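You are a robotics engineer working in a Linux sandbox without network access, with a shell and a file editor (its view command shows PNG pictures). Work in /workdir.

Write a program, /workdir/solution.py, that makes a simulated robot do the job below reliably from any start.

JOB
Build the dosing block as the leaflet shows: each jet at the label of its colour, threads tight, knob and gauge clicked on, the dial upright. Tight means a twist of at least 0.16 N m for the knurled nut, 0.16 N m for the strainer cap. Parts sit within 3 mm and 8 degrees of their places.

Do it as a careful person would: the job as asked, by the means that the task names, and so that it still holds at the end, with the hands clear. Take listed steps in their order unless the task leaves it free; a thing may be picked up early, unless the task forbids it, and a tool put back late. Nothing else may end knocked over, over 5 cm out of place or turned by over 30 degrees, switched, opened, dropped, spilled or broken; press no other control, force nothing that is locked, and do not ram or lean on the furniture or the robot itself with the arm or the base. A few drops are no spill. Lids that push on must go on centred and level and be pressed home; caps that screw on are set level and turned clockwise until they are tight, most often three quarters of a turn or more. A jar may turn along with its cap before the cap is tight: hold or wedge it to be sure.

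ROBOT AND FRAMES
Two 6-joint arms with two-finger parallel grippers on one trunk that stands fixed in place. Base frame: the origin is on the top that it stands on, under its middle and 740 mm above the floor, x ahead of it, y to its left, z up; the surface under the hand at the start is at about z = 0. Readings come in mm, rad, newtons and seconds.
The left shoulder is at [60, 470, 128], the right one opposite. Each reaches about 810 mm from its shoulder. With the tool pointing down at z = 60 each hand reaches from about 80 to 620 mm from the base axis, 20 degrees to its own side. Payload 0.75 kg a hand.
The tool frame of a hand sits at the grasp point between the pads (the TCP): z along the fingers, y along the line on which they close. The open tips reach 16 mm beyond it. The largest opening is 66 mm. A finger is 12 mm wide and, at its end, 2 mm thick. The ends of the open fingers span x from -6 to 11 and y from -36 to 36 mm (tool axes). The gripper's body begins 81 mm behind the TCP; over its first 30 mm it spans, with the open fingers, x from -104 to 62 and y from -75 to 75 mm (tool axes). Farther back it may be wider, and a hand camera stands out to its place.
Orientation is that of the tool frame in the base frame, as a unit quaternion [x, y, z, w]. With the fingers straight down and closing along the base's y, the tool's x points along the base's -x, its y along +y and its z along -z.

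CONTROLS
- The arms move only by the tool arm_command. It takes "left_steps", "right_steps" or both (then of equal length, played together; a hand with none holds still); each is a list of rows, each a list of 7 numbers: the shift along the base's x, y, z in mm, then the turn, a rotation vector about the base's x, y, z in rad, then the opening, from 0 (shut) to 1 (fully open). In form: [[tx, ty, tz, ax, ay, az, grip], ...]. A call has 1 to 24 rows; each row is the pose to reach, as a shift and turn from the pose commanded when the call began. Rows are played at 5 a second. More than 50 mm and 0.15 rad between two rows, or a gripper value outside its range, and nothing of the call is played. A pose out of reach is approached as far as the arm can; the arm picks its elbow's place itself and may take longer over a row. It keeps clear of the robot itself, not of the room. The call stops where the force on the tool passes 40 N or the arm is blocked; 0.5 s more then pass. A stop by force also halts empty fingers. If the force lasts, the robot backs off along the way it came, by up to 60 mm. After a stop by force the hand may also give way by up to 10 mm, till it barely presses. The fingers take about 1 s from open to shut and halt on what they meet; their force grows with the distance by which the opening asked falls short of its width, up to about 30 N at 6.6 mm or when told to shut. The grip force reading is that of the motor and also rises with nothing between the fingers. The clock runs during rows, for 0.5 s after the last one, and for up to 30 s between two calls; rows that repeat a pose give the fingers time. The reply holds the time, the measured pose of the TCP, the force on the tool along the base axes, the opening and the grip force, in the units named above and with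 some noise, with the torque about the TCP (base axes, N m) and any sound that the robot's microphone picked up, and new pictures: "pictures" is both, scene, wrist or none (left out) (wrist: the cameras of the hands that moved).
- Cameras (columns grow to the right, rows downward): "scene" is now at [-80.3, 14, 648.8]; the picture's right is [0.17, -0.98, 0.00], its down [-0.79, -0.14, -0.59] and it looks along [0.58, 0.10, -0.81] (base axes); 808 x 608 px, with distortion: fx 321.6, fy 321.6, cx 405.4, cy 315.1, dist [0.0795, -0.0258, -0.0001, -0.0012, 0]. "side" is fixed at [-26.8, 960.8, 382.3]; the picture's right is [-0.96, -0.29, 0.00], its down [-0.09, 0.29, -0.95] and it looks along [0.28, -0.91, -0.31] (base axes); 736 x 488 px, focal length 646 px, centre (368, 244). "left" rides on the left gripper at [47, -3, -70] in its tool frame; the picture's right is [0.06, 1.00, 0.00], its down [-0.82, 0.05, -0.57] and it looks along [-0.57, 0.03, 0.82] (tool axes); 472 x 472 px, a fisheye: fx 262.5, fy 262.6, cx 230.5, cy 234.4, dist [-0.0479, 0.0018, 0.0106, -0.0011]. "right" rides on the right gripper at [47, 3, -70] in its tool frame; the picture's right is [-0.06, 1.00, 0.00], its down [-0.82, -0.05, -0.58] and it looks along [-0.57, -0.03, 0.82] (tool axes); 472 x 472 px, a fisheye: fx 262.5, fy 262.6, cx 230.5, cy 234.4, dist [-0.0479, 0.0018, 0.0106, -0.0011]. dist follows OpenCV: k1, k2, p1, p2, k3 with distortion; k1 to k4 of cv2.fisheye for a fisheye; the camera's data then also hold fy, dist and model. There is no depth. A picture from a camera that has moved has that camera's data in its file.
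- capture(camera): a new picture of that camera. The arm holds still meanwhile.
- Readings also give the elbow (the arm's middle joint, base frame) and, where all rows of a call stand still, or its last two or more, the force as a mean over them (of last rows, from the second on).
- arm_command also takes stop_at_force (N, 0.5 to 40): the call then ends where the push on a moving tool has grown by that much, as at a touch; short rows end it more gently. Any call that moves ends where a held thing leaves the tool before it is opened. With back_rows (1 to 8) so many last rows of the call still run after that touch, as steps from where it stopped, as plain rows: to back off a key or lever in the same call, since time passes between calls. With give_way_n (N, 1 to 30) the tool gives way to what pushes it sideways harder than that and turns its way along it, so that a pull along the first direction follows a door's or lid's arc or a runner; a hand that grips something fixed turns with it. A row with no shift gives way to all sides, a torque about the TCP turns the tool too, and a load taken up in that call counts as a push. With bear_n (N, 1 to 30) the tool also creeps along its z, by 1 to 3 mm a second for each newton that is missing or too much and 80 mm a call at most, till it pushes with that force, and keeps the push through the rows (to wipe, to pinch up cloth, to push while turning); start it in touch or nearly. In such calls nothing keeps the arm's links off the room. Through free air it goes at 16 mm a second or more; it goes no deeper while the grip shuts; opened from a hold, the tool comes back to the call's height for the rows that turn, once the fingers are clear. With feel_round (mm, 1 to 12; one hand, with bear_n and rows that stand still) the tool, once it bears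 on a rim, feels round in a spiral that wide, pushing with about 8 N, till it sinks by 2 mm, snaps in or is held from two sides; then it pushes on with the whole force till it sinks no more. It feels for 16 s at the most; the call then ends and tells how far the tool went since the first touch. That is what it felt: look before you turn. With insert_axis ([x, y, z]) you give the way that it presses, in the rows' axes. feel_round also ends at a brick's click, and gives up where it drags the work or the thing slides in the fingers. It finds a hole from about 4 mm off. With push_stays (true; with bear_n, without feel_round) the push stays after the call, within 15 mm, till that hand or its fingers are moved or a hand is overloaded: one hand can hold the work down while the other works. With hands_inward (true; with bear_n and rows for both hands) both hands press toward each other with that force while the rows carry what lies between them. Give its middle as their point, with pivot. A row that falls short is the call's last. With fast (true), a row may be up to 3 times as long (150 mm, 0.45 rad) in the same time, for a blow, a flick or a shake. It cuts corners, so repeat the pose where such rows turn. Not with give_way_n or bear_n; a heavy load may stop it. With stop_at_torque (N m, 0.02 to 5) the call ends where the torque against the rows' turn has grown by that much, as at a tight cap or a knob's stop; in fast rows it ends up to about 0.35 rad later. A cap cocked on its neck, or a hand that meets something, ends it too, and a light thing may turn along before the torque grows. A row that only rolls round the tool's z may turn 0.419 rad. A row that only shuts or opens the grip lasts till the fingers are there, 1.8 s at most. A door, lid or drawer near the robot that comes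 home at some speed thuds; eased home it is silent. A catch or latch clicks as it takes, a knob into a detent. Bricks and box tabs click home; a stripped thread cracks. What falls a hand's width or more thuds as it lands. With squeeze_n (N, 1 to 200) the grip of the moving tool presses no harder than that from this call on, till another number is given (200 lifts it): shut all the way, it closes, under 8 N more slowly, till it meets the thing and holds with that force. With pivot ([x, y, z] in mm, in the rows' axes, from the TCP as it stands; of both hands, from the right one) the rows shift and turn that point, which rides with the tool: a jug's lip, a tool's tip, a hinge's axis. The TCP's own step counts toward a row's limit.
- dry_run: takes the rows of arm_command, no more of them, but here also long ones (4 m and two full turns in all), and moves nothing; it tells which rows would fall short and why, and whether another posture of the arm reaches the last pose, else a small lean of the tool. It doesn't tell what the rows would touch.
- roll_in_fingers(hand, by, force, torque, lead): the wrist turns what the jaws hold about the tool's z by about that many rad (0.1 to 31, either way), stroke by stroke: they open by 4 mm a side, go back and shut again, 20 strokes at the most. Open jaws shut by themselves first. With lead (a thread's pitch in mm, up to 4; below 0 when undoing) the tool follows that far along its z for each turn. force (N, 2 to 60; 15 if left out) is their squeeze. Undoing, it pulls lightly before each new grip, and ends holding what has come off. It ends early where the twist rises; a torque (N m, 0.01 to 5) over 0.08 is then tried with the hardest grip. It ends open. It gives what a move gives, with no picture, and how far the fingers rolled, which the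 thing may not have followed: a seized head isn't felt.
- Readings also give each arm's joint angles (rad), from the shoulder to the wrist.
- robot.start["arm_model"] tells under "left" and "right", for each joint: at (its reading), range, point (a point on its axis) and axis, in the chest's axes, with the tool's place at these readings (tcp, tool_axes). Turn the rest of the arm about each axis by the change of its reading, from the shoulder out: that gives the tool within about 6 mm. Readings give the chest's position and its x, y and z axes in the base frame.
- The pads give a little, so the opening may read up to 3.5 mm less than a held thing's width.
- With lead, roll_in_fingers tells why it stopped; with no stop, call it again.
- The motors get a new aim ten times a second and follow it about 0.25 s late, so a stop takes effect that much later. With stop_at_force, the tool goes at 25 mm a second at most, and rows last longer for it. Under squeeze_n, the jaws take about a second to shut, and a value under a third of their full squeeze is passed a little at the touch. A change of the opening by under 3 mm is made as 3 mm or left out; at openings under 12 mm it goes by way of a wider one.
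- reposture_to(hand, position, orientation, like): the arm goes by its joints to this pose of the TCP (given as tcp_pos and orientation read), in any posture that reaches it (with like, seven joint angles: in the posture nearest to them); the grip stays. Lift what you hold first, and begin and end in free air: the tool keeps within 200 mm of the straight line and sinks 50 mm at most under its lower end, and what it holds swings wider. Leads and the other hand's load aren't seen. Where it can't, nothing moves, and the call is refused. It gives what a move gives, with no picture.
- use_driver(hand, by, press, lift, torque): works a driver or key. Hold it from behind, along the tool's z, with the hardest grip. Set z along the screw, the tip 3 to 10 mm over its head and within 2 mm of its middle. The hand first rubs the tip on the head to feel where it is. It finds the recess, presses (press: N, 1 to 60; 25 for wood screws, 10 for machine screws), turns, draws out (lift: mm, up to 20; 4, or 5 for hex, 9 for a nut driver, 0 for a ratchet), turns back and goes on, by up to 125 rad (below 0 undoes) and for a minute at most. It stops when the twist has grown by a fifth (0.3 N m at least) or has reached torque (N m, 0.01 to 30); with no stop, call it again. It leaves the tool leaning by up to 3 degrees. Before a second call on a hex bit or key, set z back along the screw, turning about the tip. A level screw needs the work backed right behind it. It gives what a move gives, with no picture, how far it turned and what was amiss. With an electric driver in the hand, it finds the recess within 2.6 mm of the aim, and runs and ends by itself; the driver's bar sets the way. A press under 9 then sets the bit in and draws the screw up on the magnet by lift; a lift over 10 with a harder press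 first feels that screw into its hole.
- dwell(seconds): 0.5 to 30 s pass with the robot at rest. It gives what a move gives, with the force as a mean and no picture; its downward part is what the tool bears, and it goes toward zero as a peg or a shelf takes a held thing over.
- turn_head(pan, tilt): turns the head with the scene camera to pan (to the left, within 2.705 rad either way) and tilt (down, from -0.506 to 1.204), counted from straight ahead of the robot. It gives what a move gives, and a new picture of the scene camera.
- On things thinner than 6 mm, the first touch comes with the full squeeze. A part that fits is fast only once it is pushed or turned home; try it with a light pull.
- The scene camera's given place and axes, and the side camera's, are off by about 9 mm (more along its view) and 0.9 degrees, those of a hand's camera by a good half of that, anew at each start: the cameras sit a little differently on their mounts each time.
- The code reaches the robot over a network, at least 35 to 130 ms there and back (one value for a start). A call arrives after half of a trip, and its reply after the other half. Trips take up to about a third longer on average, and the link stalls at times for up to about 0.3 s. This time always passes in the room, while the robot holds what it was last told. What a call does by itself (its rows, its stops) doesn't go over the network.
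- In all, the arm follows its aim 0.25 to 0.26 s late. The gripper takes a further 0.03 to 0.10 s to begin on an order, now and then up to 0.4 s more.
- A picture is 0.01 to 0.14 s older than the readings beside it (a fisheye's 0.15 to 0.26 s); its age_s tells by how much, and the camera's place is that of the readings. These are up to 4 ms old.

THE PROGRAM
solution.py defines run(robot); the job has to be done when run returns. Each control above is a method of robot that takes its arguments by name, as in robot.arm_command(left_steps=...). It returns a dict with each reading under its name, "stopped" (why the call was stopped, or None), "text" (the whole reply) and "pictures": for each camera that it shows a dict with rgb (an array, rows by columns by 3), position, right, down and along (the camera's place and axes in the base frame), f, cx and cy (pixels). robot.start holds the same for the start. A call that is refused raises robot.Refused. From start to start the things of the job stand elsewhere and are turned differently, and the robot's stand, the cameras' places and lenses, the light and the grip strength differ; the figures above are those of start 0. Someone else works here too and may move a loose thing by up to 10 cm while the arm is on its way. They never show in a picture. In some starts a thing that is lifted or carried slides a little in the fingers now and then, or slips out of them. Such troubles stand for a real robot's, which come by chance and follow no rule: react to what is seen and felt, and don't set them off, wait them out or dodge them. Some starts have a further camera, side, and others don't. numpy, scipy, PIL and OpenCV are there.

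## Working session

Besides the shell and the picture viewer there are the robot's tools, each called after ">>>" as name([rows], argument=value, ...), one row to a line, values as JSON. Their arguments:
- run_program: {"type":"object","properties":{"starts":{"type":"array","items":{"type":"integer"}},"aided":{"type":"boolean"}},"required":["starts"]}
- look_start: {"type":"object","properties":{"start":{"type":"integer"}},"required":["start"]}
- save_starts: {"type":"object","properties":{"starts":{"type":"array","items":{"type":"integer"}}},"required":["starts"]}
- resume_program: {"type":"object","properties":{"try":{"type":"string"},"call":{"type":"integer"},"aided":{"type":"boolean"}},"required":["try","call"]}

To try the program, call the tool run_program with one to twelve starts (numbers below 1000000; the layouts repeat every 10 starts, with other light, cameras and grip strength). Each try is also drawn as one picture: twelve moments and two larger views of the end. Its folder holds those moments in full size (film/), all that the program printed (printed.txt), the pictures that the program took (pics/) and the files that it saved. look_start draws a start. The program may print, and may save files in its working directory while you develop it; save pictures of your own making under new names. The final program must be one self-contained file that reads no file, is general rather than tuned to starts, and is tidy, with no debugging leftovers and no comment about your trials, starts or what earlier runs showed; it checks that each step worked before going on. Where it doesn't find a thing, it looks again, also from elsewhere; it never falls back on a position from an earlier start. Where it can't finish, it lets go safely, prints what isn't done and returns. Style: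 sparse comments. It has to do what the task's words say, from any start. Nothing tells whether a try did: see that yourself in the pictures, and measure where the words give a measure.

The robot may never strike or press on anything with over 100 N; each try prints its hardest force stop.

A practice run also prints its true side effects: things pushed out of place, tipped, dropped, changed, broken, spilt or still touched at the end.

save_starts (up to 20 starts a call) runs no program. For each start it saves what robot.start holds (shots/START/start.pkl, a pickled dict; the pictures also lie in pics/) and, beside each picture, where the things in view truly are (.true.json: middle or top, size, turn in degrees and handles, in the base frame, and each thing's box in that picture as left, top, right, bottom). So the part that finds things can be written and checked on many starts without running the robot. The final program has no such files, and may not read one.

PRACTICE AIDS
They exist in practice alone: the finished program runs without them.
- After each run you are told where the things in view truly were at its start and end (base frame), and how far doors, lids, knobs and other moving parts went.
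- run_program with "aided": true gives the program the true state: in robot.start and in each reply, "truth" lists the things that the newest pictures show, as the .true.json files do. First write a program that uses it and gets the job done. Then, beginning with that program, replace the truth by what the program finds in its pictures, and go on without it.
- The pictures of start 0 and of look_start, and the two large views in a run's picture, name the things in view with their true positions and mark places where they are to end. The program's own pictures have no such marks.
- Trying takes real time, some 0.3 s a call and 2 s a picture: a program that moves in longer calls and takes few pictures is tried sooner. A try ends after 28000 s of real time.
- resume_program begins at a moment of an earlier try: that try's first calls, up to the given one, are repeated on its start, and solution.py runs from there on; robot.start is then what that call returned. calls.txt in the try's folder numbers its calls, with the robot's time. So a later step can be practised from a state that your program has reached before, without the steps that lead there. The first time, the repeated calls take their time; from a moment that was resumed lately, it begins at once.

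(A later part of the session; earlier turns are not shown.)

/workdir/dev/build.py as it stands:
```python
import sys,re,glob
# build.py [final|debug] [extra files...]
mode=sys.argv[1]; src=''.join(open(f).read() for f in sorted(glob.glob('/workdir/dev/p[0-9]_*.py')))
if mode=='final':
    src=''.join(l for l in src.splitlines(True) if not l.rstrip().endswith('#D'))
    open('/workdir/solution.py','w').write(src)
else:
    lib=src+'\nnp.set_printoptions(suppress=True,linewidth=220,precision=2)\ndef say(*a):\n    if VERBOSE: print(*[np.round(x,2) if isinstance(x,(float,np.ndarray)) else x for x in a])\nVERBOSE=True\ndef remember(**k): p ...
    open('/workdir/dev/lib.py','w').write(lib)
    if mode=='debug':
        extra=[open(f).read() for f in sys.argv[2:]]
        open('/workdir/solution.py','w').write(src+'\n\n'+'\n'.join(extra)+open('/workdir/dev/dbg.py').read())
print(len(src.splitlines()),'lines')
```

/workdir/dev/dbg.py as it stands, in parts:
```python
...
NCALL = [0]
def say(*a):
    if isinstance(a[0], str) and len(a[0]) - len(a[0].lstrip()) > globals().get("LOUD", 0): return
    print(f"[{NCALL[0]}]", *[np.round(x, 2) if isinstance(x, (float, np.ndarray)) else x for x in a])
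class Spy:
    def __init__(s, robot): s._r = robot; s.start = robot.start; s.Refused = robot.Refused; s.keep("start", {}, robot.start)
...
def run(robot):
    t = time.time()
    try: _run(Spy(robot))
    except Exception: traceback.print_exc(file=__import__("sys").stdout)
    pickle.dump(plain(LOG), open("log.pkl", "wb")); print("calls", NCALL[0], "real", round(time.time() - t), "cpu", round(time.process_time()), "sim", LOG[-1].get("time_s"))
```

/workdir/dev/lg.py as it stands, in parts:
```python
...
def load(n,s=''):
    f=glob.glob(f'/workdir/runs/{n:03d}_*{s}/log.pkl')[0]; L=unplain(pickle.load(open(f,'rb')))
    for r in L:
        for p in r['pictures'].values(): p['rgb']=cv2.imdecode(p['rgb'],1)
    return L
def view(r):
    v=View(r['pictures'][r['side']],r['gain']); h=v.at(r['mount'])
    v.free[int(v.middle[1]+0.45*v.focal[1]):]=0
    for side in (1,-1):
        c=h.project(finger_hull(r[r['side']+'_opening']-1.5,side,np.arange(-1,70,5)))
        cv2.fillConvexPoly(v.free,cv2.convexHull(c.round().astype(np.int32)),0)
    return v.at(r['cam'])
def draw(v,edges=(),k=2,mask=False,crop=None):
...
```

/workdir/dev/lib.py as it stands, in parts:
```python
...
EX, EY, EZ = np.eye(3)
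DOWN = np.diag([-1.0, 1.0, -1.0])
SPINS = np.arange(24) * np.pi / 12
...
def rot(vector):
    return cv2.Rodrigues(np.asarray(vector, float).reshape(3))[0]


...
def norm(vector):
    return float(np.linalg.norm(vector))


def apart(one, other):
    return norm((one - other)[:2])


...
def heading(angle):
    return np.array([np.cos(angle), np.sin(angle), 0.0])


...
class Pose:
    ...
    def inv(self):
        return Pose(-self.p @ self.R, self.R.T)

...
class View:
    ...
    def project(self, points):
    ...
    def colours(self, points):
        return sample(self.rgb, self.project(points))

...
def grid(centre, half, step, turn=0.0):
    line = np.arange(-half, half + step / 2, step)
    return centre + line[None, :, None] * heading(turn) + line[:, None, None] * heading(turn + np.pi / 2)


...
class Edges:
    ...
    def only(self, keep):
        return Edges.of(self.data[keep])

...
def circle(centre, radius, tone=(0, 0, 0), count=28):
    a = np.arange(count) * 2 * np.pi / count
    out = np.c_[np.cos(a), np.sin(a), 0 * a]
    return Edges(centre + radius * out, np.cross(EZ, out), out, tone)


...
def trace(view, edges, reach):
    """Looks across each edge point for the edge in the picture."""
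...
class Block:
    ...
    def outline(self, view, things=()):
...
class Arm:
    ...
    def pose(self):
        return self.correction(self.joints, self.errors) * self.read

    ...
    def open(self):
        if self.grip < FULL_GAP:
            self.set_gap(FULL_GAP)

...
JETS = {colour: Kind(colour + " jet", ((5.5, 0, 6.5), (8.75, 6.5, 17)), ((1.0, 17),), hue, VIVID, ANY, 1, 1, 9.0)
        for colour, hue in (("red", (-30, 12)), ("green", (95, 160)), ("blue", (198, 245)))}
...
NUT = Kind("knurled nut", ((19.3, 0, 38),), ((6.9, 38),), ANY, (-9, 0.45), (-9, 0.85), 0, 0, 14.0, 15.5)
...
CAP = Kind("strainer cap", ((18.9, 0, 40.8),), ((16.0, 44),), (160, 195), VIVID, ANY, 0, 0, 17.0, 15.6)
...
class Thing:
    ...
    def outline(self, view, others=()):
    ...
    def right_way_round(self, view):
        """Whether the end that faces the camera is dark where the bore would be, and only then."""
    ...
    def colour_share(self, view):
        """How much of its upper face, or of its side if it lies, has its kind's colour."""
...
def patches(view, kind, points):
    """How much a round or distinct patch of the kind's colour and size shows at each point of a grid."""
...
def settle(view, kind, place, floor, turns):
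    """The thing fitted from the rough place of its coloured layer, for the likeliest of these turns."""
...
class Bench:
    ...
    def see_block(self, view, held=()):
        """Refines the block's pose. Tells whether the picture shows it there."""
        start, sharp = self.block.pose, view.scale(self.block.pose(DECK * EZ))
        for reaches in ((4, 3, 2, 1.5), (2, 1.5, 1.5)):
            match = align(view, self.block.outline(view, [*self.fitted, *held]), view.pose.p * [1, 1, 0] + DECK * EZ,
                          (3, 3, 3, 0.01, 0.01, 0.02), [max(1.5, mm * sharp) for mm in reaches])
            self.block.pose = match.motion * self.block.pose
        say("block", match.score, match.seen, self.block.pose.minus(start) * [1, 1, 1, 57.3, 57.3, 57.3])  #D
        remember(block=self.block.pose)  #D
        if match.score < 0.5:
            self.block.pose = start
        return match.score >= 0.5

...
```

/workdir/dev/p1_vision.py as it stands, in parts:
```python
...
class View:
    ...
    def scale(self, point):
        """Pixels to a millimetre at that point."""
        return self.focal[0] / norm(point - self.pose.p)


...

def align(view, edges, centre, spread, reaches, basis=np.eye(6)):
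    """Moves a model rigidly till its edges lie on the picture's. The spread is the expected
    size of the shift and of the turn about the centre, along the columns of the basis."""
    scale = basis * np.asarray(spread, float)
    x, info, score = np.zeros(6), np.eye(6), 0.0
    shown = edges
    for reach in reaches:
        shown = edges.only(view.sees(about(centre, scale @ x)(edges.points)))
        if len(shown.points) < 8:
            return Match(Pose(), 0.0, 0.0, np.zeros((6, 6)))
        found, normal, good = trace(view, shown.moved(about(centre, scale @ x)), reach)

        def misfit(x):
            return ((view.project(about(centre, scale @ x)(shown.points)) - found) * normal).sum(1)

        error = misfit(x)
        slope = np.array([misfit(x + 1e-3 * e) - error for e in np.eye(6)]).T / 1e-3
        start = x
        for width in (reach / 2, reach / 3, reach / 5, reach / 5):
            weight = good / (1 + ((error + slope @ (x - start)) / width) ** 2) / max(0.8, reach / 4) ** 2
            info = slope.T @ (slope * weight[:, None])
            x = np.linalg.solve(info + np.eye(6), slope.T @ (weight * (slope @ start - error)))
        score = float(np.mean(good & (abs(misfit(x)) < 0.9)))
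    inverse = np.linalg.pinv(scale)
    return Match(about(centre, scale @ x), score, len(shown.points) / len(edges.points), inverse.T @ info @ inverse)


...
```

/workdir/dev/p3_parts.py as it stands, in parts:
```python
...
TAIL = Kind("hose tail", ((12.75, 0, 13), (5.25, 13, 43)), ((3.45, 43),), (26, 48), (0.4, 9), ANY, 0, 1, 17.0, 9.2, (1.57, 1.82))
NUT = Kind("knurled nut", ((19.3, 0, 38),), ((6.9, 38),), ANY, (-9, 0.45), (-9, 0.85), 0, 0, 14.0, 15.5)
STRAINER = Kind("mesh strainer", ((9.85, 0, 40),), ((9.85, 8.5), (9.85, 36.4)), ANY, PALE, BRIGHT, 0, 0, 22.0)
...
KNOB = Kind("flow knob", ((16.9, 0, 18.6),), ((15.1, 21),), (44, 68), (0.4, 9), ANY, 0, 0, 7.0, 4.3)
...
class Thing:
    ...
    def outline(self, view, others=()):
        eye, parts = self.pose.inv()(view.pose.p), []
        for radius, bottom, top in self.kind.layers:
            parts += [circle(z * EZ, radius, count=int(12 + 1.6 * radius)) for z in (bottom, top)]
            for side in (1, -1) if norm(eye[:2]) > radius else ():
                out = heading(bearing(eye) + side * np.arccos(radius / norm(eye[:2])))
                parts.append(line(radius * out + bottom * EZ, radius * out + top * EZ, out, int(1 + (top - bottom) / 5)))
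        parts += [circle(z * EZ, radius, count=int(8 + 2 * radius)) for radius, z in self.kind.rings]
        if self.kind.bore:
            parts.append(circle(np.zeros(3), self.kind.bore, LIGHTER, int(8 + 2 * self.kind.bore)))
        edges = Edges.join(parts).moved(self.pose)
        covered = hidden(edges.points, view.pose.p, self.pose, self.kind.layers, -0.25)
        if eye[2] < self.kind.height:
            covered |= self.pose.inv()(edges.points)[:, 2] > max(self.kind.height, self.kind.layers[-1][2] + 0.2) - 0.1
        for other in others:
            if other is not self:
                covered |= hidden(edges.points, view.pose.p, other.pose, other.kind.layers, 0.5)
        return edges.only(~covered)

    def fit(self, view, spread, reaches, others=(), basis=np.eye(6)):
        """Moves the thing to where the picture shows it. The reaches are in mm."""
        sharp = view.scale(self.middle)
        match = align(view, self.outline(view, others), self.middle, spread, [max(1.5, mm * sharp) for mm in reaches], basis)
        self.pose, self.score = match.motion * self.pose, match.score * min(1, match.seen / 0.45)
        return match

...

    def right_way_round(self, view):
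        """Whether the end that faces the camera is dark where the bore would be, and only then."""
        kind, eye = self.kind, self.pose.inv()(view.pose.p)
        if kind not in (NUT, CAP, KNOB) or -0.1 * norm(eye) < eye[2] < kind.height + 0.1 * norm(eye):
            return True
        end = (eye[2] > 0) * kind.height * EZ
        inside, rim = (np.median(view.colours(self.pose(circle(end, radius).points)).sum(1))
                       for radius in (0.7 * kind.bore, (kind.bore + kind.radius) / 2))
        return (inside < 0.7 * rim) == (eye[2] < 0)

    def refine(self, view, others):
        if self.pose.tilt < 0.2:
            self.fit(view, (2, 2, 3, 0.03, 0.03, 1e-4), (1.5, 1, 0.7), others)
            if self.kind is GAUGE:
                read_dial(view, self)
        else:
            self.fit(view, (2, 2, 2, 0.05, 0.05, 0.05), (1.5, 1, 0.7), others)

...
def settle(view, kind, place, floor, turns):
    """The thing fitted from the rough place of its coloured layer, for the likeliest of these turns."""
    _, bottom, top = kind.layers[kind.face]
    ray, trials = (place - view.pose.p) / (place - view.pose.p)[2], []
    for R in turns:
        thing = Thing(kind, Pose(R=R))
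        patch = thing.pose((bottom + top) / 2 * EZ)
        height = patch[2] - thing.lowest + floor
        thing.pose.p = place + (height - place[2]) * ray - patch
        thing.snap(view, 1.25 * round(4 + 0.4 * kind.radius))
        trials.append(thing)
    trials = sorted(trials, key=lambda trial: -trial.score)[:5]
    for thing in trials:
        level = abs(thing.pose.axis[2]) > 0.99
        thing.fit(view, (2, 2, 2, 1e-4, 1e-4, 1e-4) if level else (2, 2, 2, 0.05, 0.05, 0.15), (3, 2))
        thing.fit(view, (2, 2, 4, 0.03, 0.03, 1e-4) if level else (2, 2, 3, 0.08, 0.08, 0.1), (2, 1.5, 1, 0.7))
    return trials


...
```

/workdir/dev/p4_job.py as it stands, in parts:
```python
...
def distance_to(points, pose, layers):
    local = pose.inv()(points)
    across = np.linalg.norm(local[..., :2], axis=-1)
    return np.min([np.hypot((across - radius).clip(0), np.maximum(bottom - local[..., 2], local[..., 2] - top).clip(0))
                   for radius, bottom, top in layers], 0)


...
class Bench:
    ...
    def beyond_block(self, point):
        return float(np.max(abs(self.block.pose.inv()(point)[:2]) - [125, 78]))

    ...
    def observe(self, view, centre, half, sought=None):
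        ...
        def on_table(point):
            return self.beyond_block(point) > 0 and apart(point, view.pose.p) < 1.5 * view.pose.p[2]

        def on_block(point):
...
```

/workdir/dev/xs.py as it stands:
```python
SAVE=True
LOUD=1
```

View /tmp/a.png

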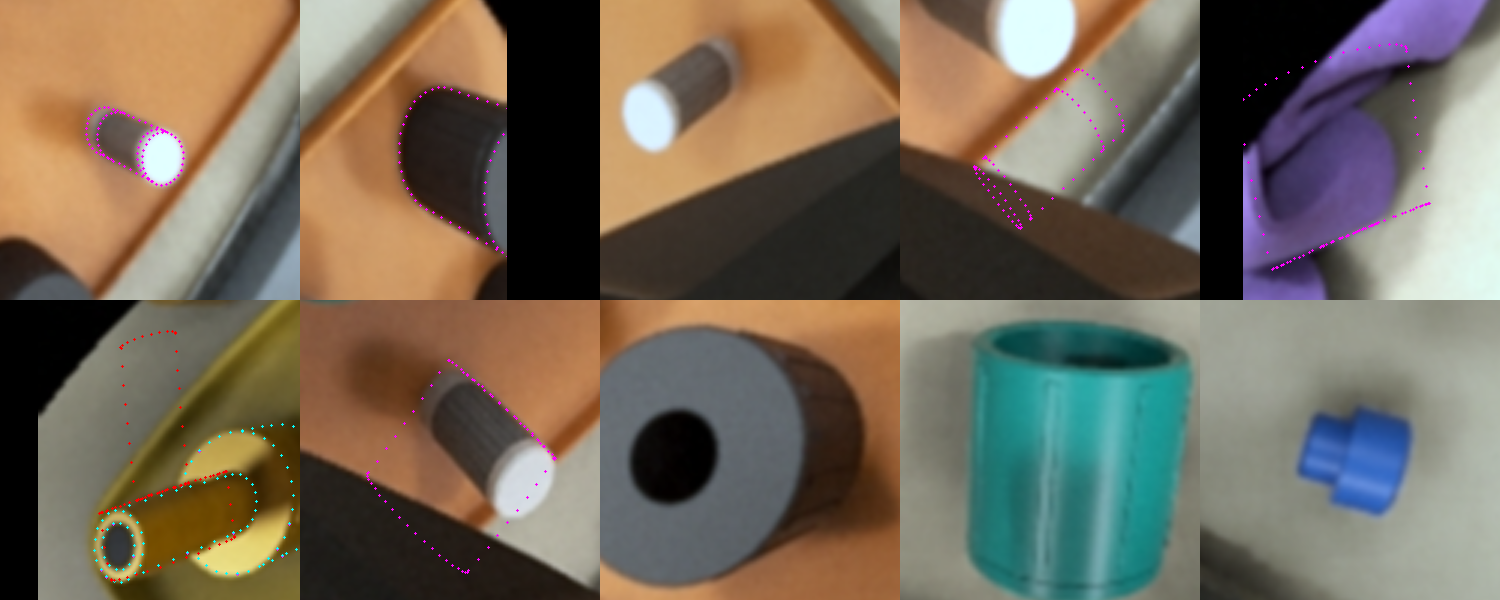

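```bash
cd /workdir/dev; cat > t3.py <<'E'
from lg import *
import lib; lib.VERBOSE=False
cases=[(20,'start5',482,NUT),(20,'start6',1065,CAP),(20,'start5',261,JETS['blue'])]
C=[(405,-125),(156,-48),(366,218)]
Ls={};ims=[]
for (n,s,c,k),p in zip(cases,C):
    if (n,s) not in Ls: Ls[n,s]=load(n,s)
    r=[r for r in Ls[n,s] if r['n']==c][0]; v=view(r); p=np.array([*p,15.])
    print(k.name,v.pose.p,v.level)
    points = grid(np.r_[p[:2], 2 + k.layers[k.face][2]], 40 + 2 * k.radius, 1.5)
    merit = patches(v, k, points)
    peaks = (merit == cv2.dilate(merit, np.ones((11, 11)))) & (merit > 0.1)
    for place,m in zip(points[peaks],merit[peaks]):
        print(' place',place,m, apart(place,v.pose.p)/v.pose.p[2])
        turns = [np.eye(3)] if k is NUT else [DOWN] + [rot(heading(spin) * tilt) for spin in SPINS for tilt in k.leans]
        for t in settle(v,k,place,2.0,turns): print('   ',t.middle,round(t.score,2),round(t.pose.tilt*57.3),round(t.lowest,1),round(t.colour_share(v),2),t.right_way_round(v))
E
python t3.py
```

```text
knurled nut [374.95 -87.37 146.3 ] 125.38480377197266
 place [ 405.9 -127.1   40. ] 0.39979666 0.34425068525623526
    [ 405.25 -126.74   24.05] 0.89 1 4.9 0.26 True
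 place [405.9 -58.1  40. ] 1.1010213 0.29118061067978124
    [404.99 -58.85  24.35] 0.84 0 5.3 1.0 True
strainer cap [101.45 -53.12 154.83] 164.29405212402344
 place [142.7 -46.3  42.8] 0.61796355 0.2700353486172329
    [154.79 -44.09  21.23] 0.62 90 2.2 1.0 True
    [151.33 -44.    21.24] 0.55 92 1.8 1.0 True
    [154.98 -46.85  18.86] 0.31 91 -0.3 1.0 False
    [156.95 -38.65  20.93] 0.38 87 0.8 0.83 True
    [156.5  -42.08  20.71] 0.35 93 1.0 0.83 True
 place [153.2 -44.8  42.8] 0.59414613 0.33852500291626186
    [154.79 -44.11  21.2 ] 0.64 90 2.2 1.0 True
    [151.31 -44.    21.29] 0.55 92 1.9 1.0 True
    [163.27 -26.2   19.89] 0.24 87 -0.0 0.5 True
    [155.37 -47.42  17.78] 0.3 91 -1.4 1.0 False
    [153.73 -46.79  18.26] 0.28 90 -0.7 1.0 True
blue jet [339.9  251.72 140.65] 151.0825958251953
 place [367. 219.  19.] 0.9865973 0.3020616020714277
    [368.77 217.2    8.94] 0.48 94 -0.3 1.0 True
    [382.41 226.45  11.21] 0.35 94 1.8 0.0 True
    [368.9  216.87   8.39] 0.46 95 -1.0 1.0 True
    [366.72 218.6   11.58] 0.52 90 2.8 0.94 True
    [367.86 218.34   9.3 ] 0.55 90 0.5 0.94 True
```

```bash
cd /workdir/dev; cat > t3.py <<'E'
from lg import *
import lib; lib.VERBOSE=False
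cases=[(20,'start6',1065,CAP),(20,'start5',261,JETS['blue'])]
C=[(156,-48),(366,218)]
Ls={};ims=[]
for (n,s,c,k),p in zip(cases,C):
    if (n,s) not in Ls: Ls[n,s]=load(n,s)
    L=Ls[n,s]; p=np.array([*p,15.])
    rs=[r for r in L if 'cam' in r and r[r['side']+'_opening']>60 and any(t['name']==k.name and t.get('tilt',0)>50 and norm(np.array(t['centre'][:2])-r['cam'].p[:2])<70 for t in r['truth'])]
    print([r['n'] for r in rs])
    rs=[r for r in L if r['n']==c]+rs[:2]
    for r in rs:
        v=view(r); p=[np.array(t['centre'],float) for t in r['truth'] if t['name']==k.name][0]
        turns = [rot(heading(spin) * tilt) for spin in SPINS for tilt in k.leans]
        t=max(settle(v,k,p,2.0,turns),key=lambda t:t.score); e=t.outline(v)
        f,nr,g=trace(v,e,1.5); ok=g&(abs(((v.project(e.points)-f)*nr).sum(1))<0.9)
        K=5 if k is CAP else 10
        print(r['n'],t.score,t.middle,p)
        ims.append(draw(v,[e.only(~ok),e.only(ok)],k=K,crop=(t.middle,250//K)))
cv2.imwrite('/tmp/a.png',np.vstack([np.hstack(ims[:3]),np.hstack(ims[3:])])[...,::-1])
E
python t3.py
```

```text
[912, 947, 954, 960, 966, 972, 975, 978, 984, 990, 996, 1002, 1005, 1011, 1017, 1020, 1026, 1032, 1035, 1038, 1044, 1050, 1053, 1059, 1065, 1068, 1074, 1080]
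1065 0.6446280991735537 [154.8  -44.1   21.16] [156. -48.  19.]
912 0.7520661157024794 [135.88 -75.45  22.03] [136. -78.  19.]
947 0.7603305785123967 [154.58 -44.51  19.92] [156. -48.  19.]
[26, 57, 103, 216, 218, 252, 257, 261]
261 0.5753424657534246 [366.26 219.13  10.32] [366. 218.   9.]
26 0.9027777777777778 [332.76 483.25  11.07] [330. 486.  13.]
57 0.7808219178082192 [331.54 483.94  10.78] [330. 486.  13.]
```

View /tmp/a.png

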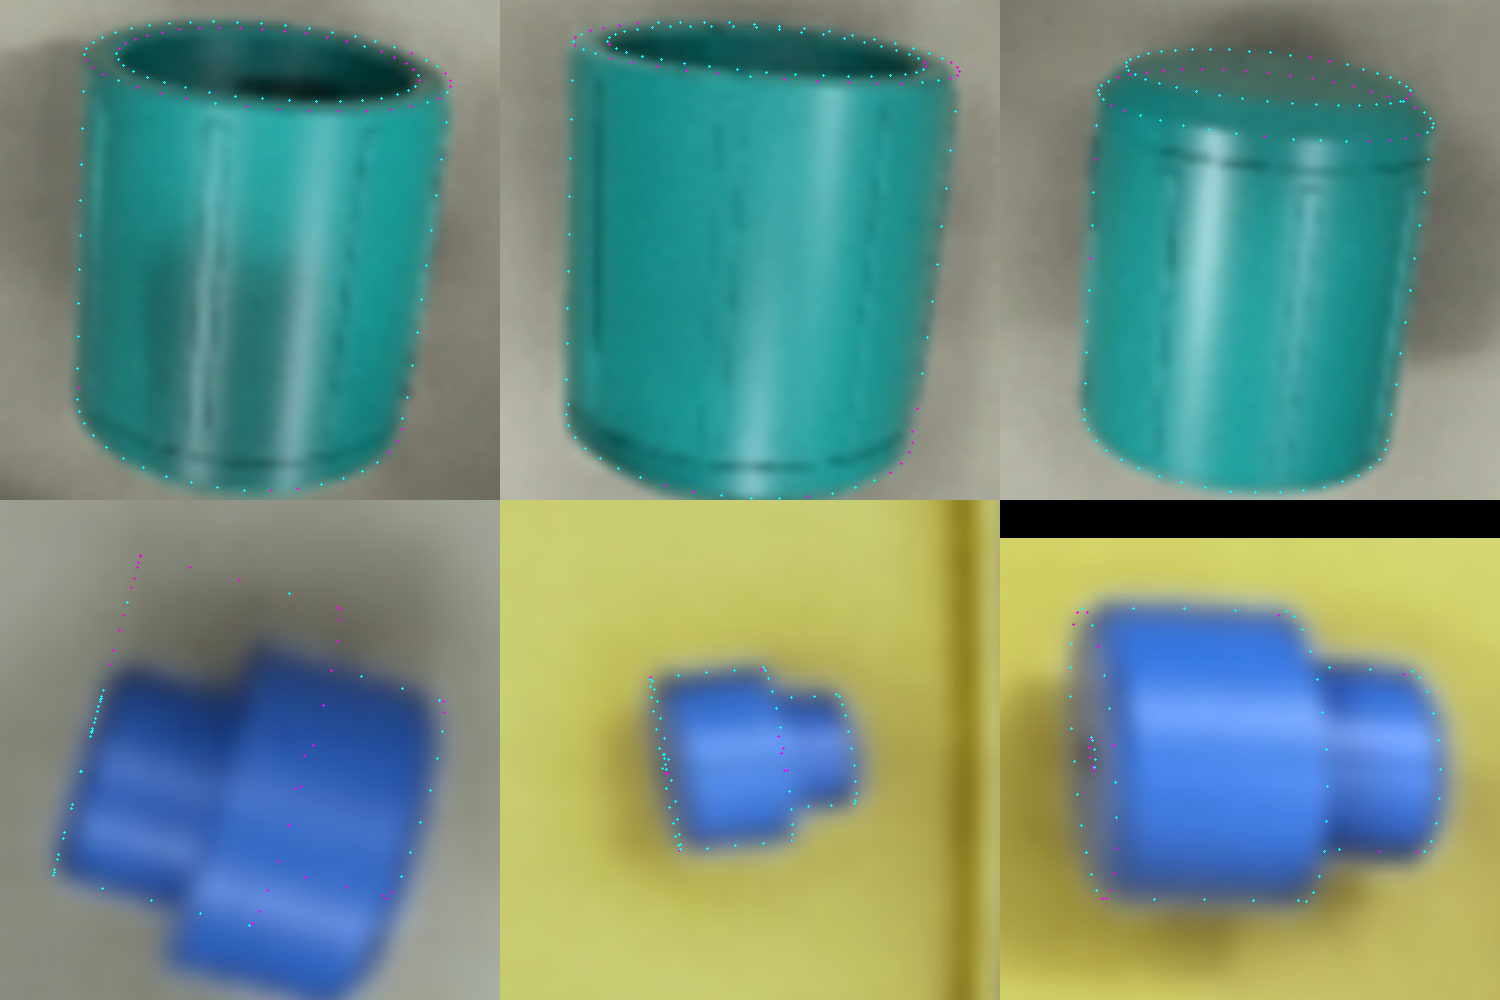

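```bash
cd /workdir/dev; python - <<'E'
s=open('p3_parts.py').read()
s=s.replace("out, int(1 + (top - bottom) / 5)))","out, int(1 + (top - bottom) / 2.5)))")
s=s.replace("""        return edges.only(~covered)

    def fit(self""","""        edges = edges.only(~covered)
        cells = np.round(view.project(edges.points) / (1.5 * view.scale(self.middle))) @ [1, 1j]
        return edges.only(np.unique(cells, return_index=True)[1])

    def fit(self""")
s=s.replace("ANY, (-9, 0.45), (-9, 0.85), 0, 0, 14.0, 15.5)","ANY, (-9, 0.45), (-9, 1.0), 0, 0, 14.0, 15.5)")
s=s.replace("""match.score * min(1, match.seen / 0.45)""","""match.score * min(1, match.seen / enough)""")
s=s.replace("def fit(self, view, spread, reaches, others=(), basis=np.eye(6)):","def fit(self, view, spread, reaches, others=(), enough=0.45):")
s=s.replace("for mm in reaches], basis)","for mm in reaches])")
s=s.replace("""else (2, 2, 3, 0.08, 0.08, 0.1), (2, 1.5, 1, 0.7))""","""else (2, 2, 3, 0.08, 0.08, 0.1), (2, 1.5, 1, 0.7),
                  enough=0.45 if thing.pose.tilt < 0.2 else 0.85)""")
open('p3_parts.py','w').write(s)
s=open('p1_vision.py').read()
s=s.replace("def align(view, edges, centre, spread, reaches, basis=np.eye(6)):","def align(view, edges, centre, spread, reaches):")
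s=s.replace("size of the shift and of the turn about the centre, along the columns of the basis.","size of the shift and of the turn about the centre.")
s=s.replace("scale = basis * np.asarray(spread, float)","scale = np.diag(np.array(spread, float))")
open('p1_vision.py','w').write(s)
E
grep -n basis p*.py; python build.py lib; time FALL=1 python ev.py 20:5 20:6 19 17 | grep -v "mesh strainer \[330"
```

```text
1573 lines
158 views 0.5466632306708861 s each
blue jet 2 [0.83 0.84 0.9 ]
blue jet fallen 7 [0.7  0.71 0.85]
check valve 13 [0.82 0.84 0.91]
flow knob 67 [0.58 0.65 0.92]
gauge 11 [0.66 0.66 0.67]
green jet 6 [0.88 0.9  0.94]
hose tail 21 [0.59 0.63 0.74]
knurled nut 41 [0.7  0.8  0.88]
mesh strainer 14 [0.6  0.65 0.77]
red jet 6 [0.8  0.81 0.87]
strainer cap 18 [0.65 0.67 0.86]
strainer cap fallen 75 [0.64 0.69 0.78]
BAD 3
20:5 48 mesh strainer [324.0, -51.0, 13.0] 0.64 86 [('mesh strainer', 0)]
20:5 476 mesh strainer [334.0, -84.0, 11.0] 0.66 100 [('mesh strainer', 0)]
20:6 514 knurled nut [326.0, -221.0, 24.0] 0.72 1 [('strainer cap', 0)]
MISS 16
20:5 57 check valve [404.0, 466.0, 17.0] 0
20:5 1025 flow knob [175.0, -97.0, 11.0] 0
20:6 996 flow knob [163.0, -161.0, 11.0] 0
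real	0m47.686s
user	1m28.132s
sys	0m0.742s
```

```bash
cd /workdir/dev; python - <<'E'
s=open('p3_parts.py').read()
old=s[s.index("    def right_way_round"):s.index("    def refine")]
new='''    def right_way_round(self, view):
        """Whether the end that faces the camera is dark where it is open, and only there."""
        kind, eye = self.kind, self.pose.inv()(view.pose.p)
        if kind not in (NUT, CAP, KNOB) or -0.1 * norm(eye) < eye[2] < kind.height + 0.1 * norm(eye):
            return True
        end = (eye[2] > 0) * kind.height * EZ
        middle, inside, rim = (np.median(view.colours(self.pose(circle(end, radius).points)).sum(1))
                               for radius in (0.2 * kind.bore, 0.7 * kind.bore, (kind.bore + kind.radius) / 2))
        if eye[2] < 0:
            return inside < 0.7 * rim
        return inside > 0.7 * rim and (kind is not NUT or middle < 0.7 * rim)

'''
s=s.replace(old,new)
open('p3_parts.py','w').write(s)
s=open('p4_job.py').read()
s=s.replace("""            return self.beyond_block(point) > 0 and apart(point, view.pose.p) < 1.5 * view.pose.p[2]
""","""            return (self.beyond_block(point) > 0 and apart(point, view.pose.p) < 1.5 * view.pose.p[2]
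                    and all(distance_to(point, *part) > 15 for part in self.robot_parts))
""")
open('p4_job.py','w').write(s)
E
python build.py lib; time FALL=1 python ev.py 20:5 20:6 19 17 | grep -v "mesh strainer \[330"; FROM=1 python ev.py 20:5 20:6 | grep -v "mesh strainer \[330" | cut -c1-150
```

```text
1576 lines
158 views 0.5042815661265823 s each
blue jet 2 [0.83 0.84 0.9 ]
blue jet fallen 7 [0.7  0.71 0.85]
check valve 13 [0.82 0.84 0.91]
flow knob 67 [0.58 0.65 0.92]
gauge 11 [0.66 0.66 0.67]
green jet 6 [0.88 0.9  0.94]
hose tail 21 [0.59 0.63 0.74]
knurled nut 39 [0.79 0.83 0.88]
mesh strainer 14 [0.6  0.65 0.77]
red jet 6 [0.8  0.81 0.87]
strainer cap 18 [0.65 0.67 0.86]
strainer cap fallen 75 [0.64 0.69 0.78]
BAD 2
20:5 48 mesh strainer [324.0, -51.0, 13.0] 0.64 86 [('mesh strainer', 0)]
20:5 476 mesh strainer [334.0, -84.0, 11.0] 0.66 100 [('mesh strainer', 0)]
MISS 16
20:5 57 check valve [404.0, 466.0, 17.0] 0
20:5 1025 flow knob [175.0, -97.0, 11.0] 0
20:6 996 flow knob [163.0, -161.0, 11.0] 0
168 views 0.7705395653869047 s each
blue jet 3 [0.83 0.84 0.89]
check valve 25 [0.82 0.85 0.91]
flow knob 65 [0.58 0.65 0.92]
green jet 12 [0.88 0.91 0.97]
hose tail 27 [0.59 0.64 0.75]
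knurled nut 38 [0.8  0.83 0.88]
mesh strainer 9 [0.6  0.7  0.77]
red jet 11 [0.8  0.81 0.94]
strainer cap 13 [0.66 0.68 0.84]
BAD 5
20:5 26 check valve [260.0, 478.0, 15.0] 0.78 0 [('hose tail', 0)]
20:5 30 knurled nut [422.0, -68.0, 23.0] 0.82 2 [('knurled nut', 0)]
20:5 57 blue jet [333.0, 483.0, 11.0] 0.6 0 [('blue jet', 90)]
20:5 61 blue jet [333.0, 482.0, 10.0] 0.62 0 [('blue jet', 90)]
20:6 5 hose tail [217.0, 303.0, 26.0] 0.84 1 [('hose tail', 0)]
MISS 76
20:5 24 hose tail [248.0, 400.0, 26.0] 0
20:5 26 blue jet [330.0, 486.0, 13.0] 90
20:5 57 check valve [404.0, 466.0, 17.0] 0
20:5 216 blue jet [330.0, 486.0, 13.0] 90
20:5 218 blue jet [330.0, 486.0, 13.0] 90
20:5 252 blue jet [283.0, 239.0, 9.0] 90
20:5 261 blue jet [366.0, 218.0, 9.0] 90
real	0m43.445s
user	1m21.173s
sys	0m0.675s
```

```bash
cd /workdir/dev; python - <<'E'
s=open('dbg.py').read()
s=s.replace("""    print(f"[{NCALL[0]}]", *[np.round(x, 2) if isinstance(x, (float, np.ndarray)) else x for x in a])
""","""    with open("say.txt", "a") as f: _print(f"[{NCALL[0]}]", *[np.round(x, 2) if isinstance(x, (float, np.ndarray)) else x for x in a], file=f)
import builtins; _print = builtins.print
def print(*a): _print(f"[{NCALL[0]}]", *a); say("PRINT", *a)
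""")
s=s.replace("""except Exception: traceback.print_exc(file=__import__("sys").stdout)""","""except Exception: print(traceback.format_exc())""")
open('dbg.py','w').write(s)
E
python build.py debug xs.py; df -h /workdir | tail -1; du -sh ../runs; free -g | head -2
```

```text
1576 lines
/dev/vda        252G  3.9G   78G   5% /
2.4G	../runs
               total        used        free      shared  buff/cache   available
Mem:               3           0           3           0           0           3
```

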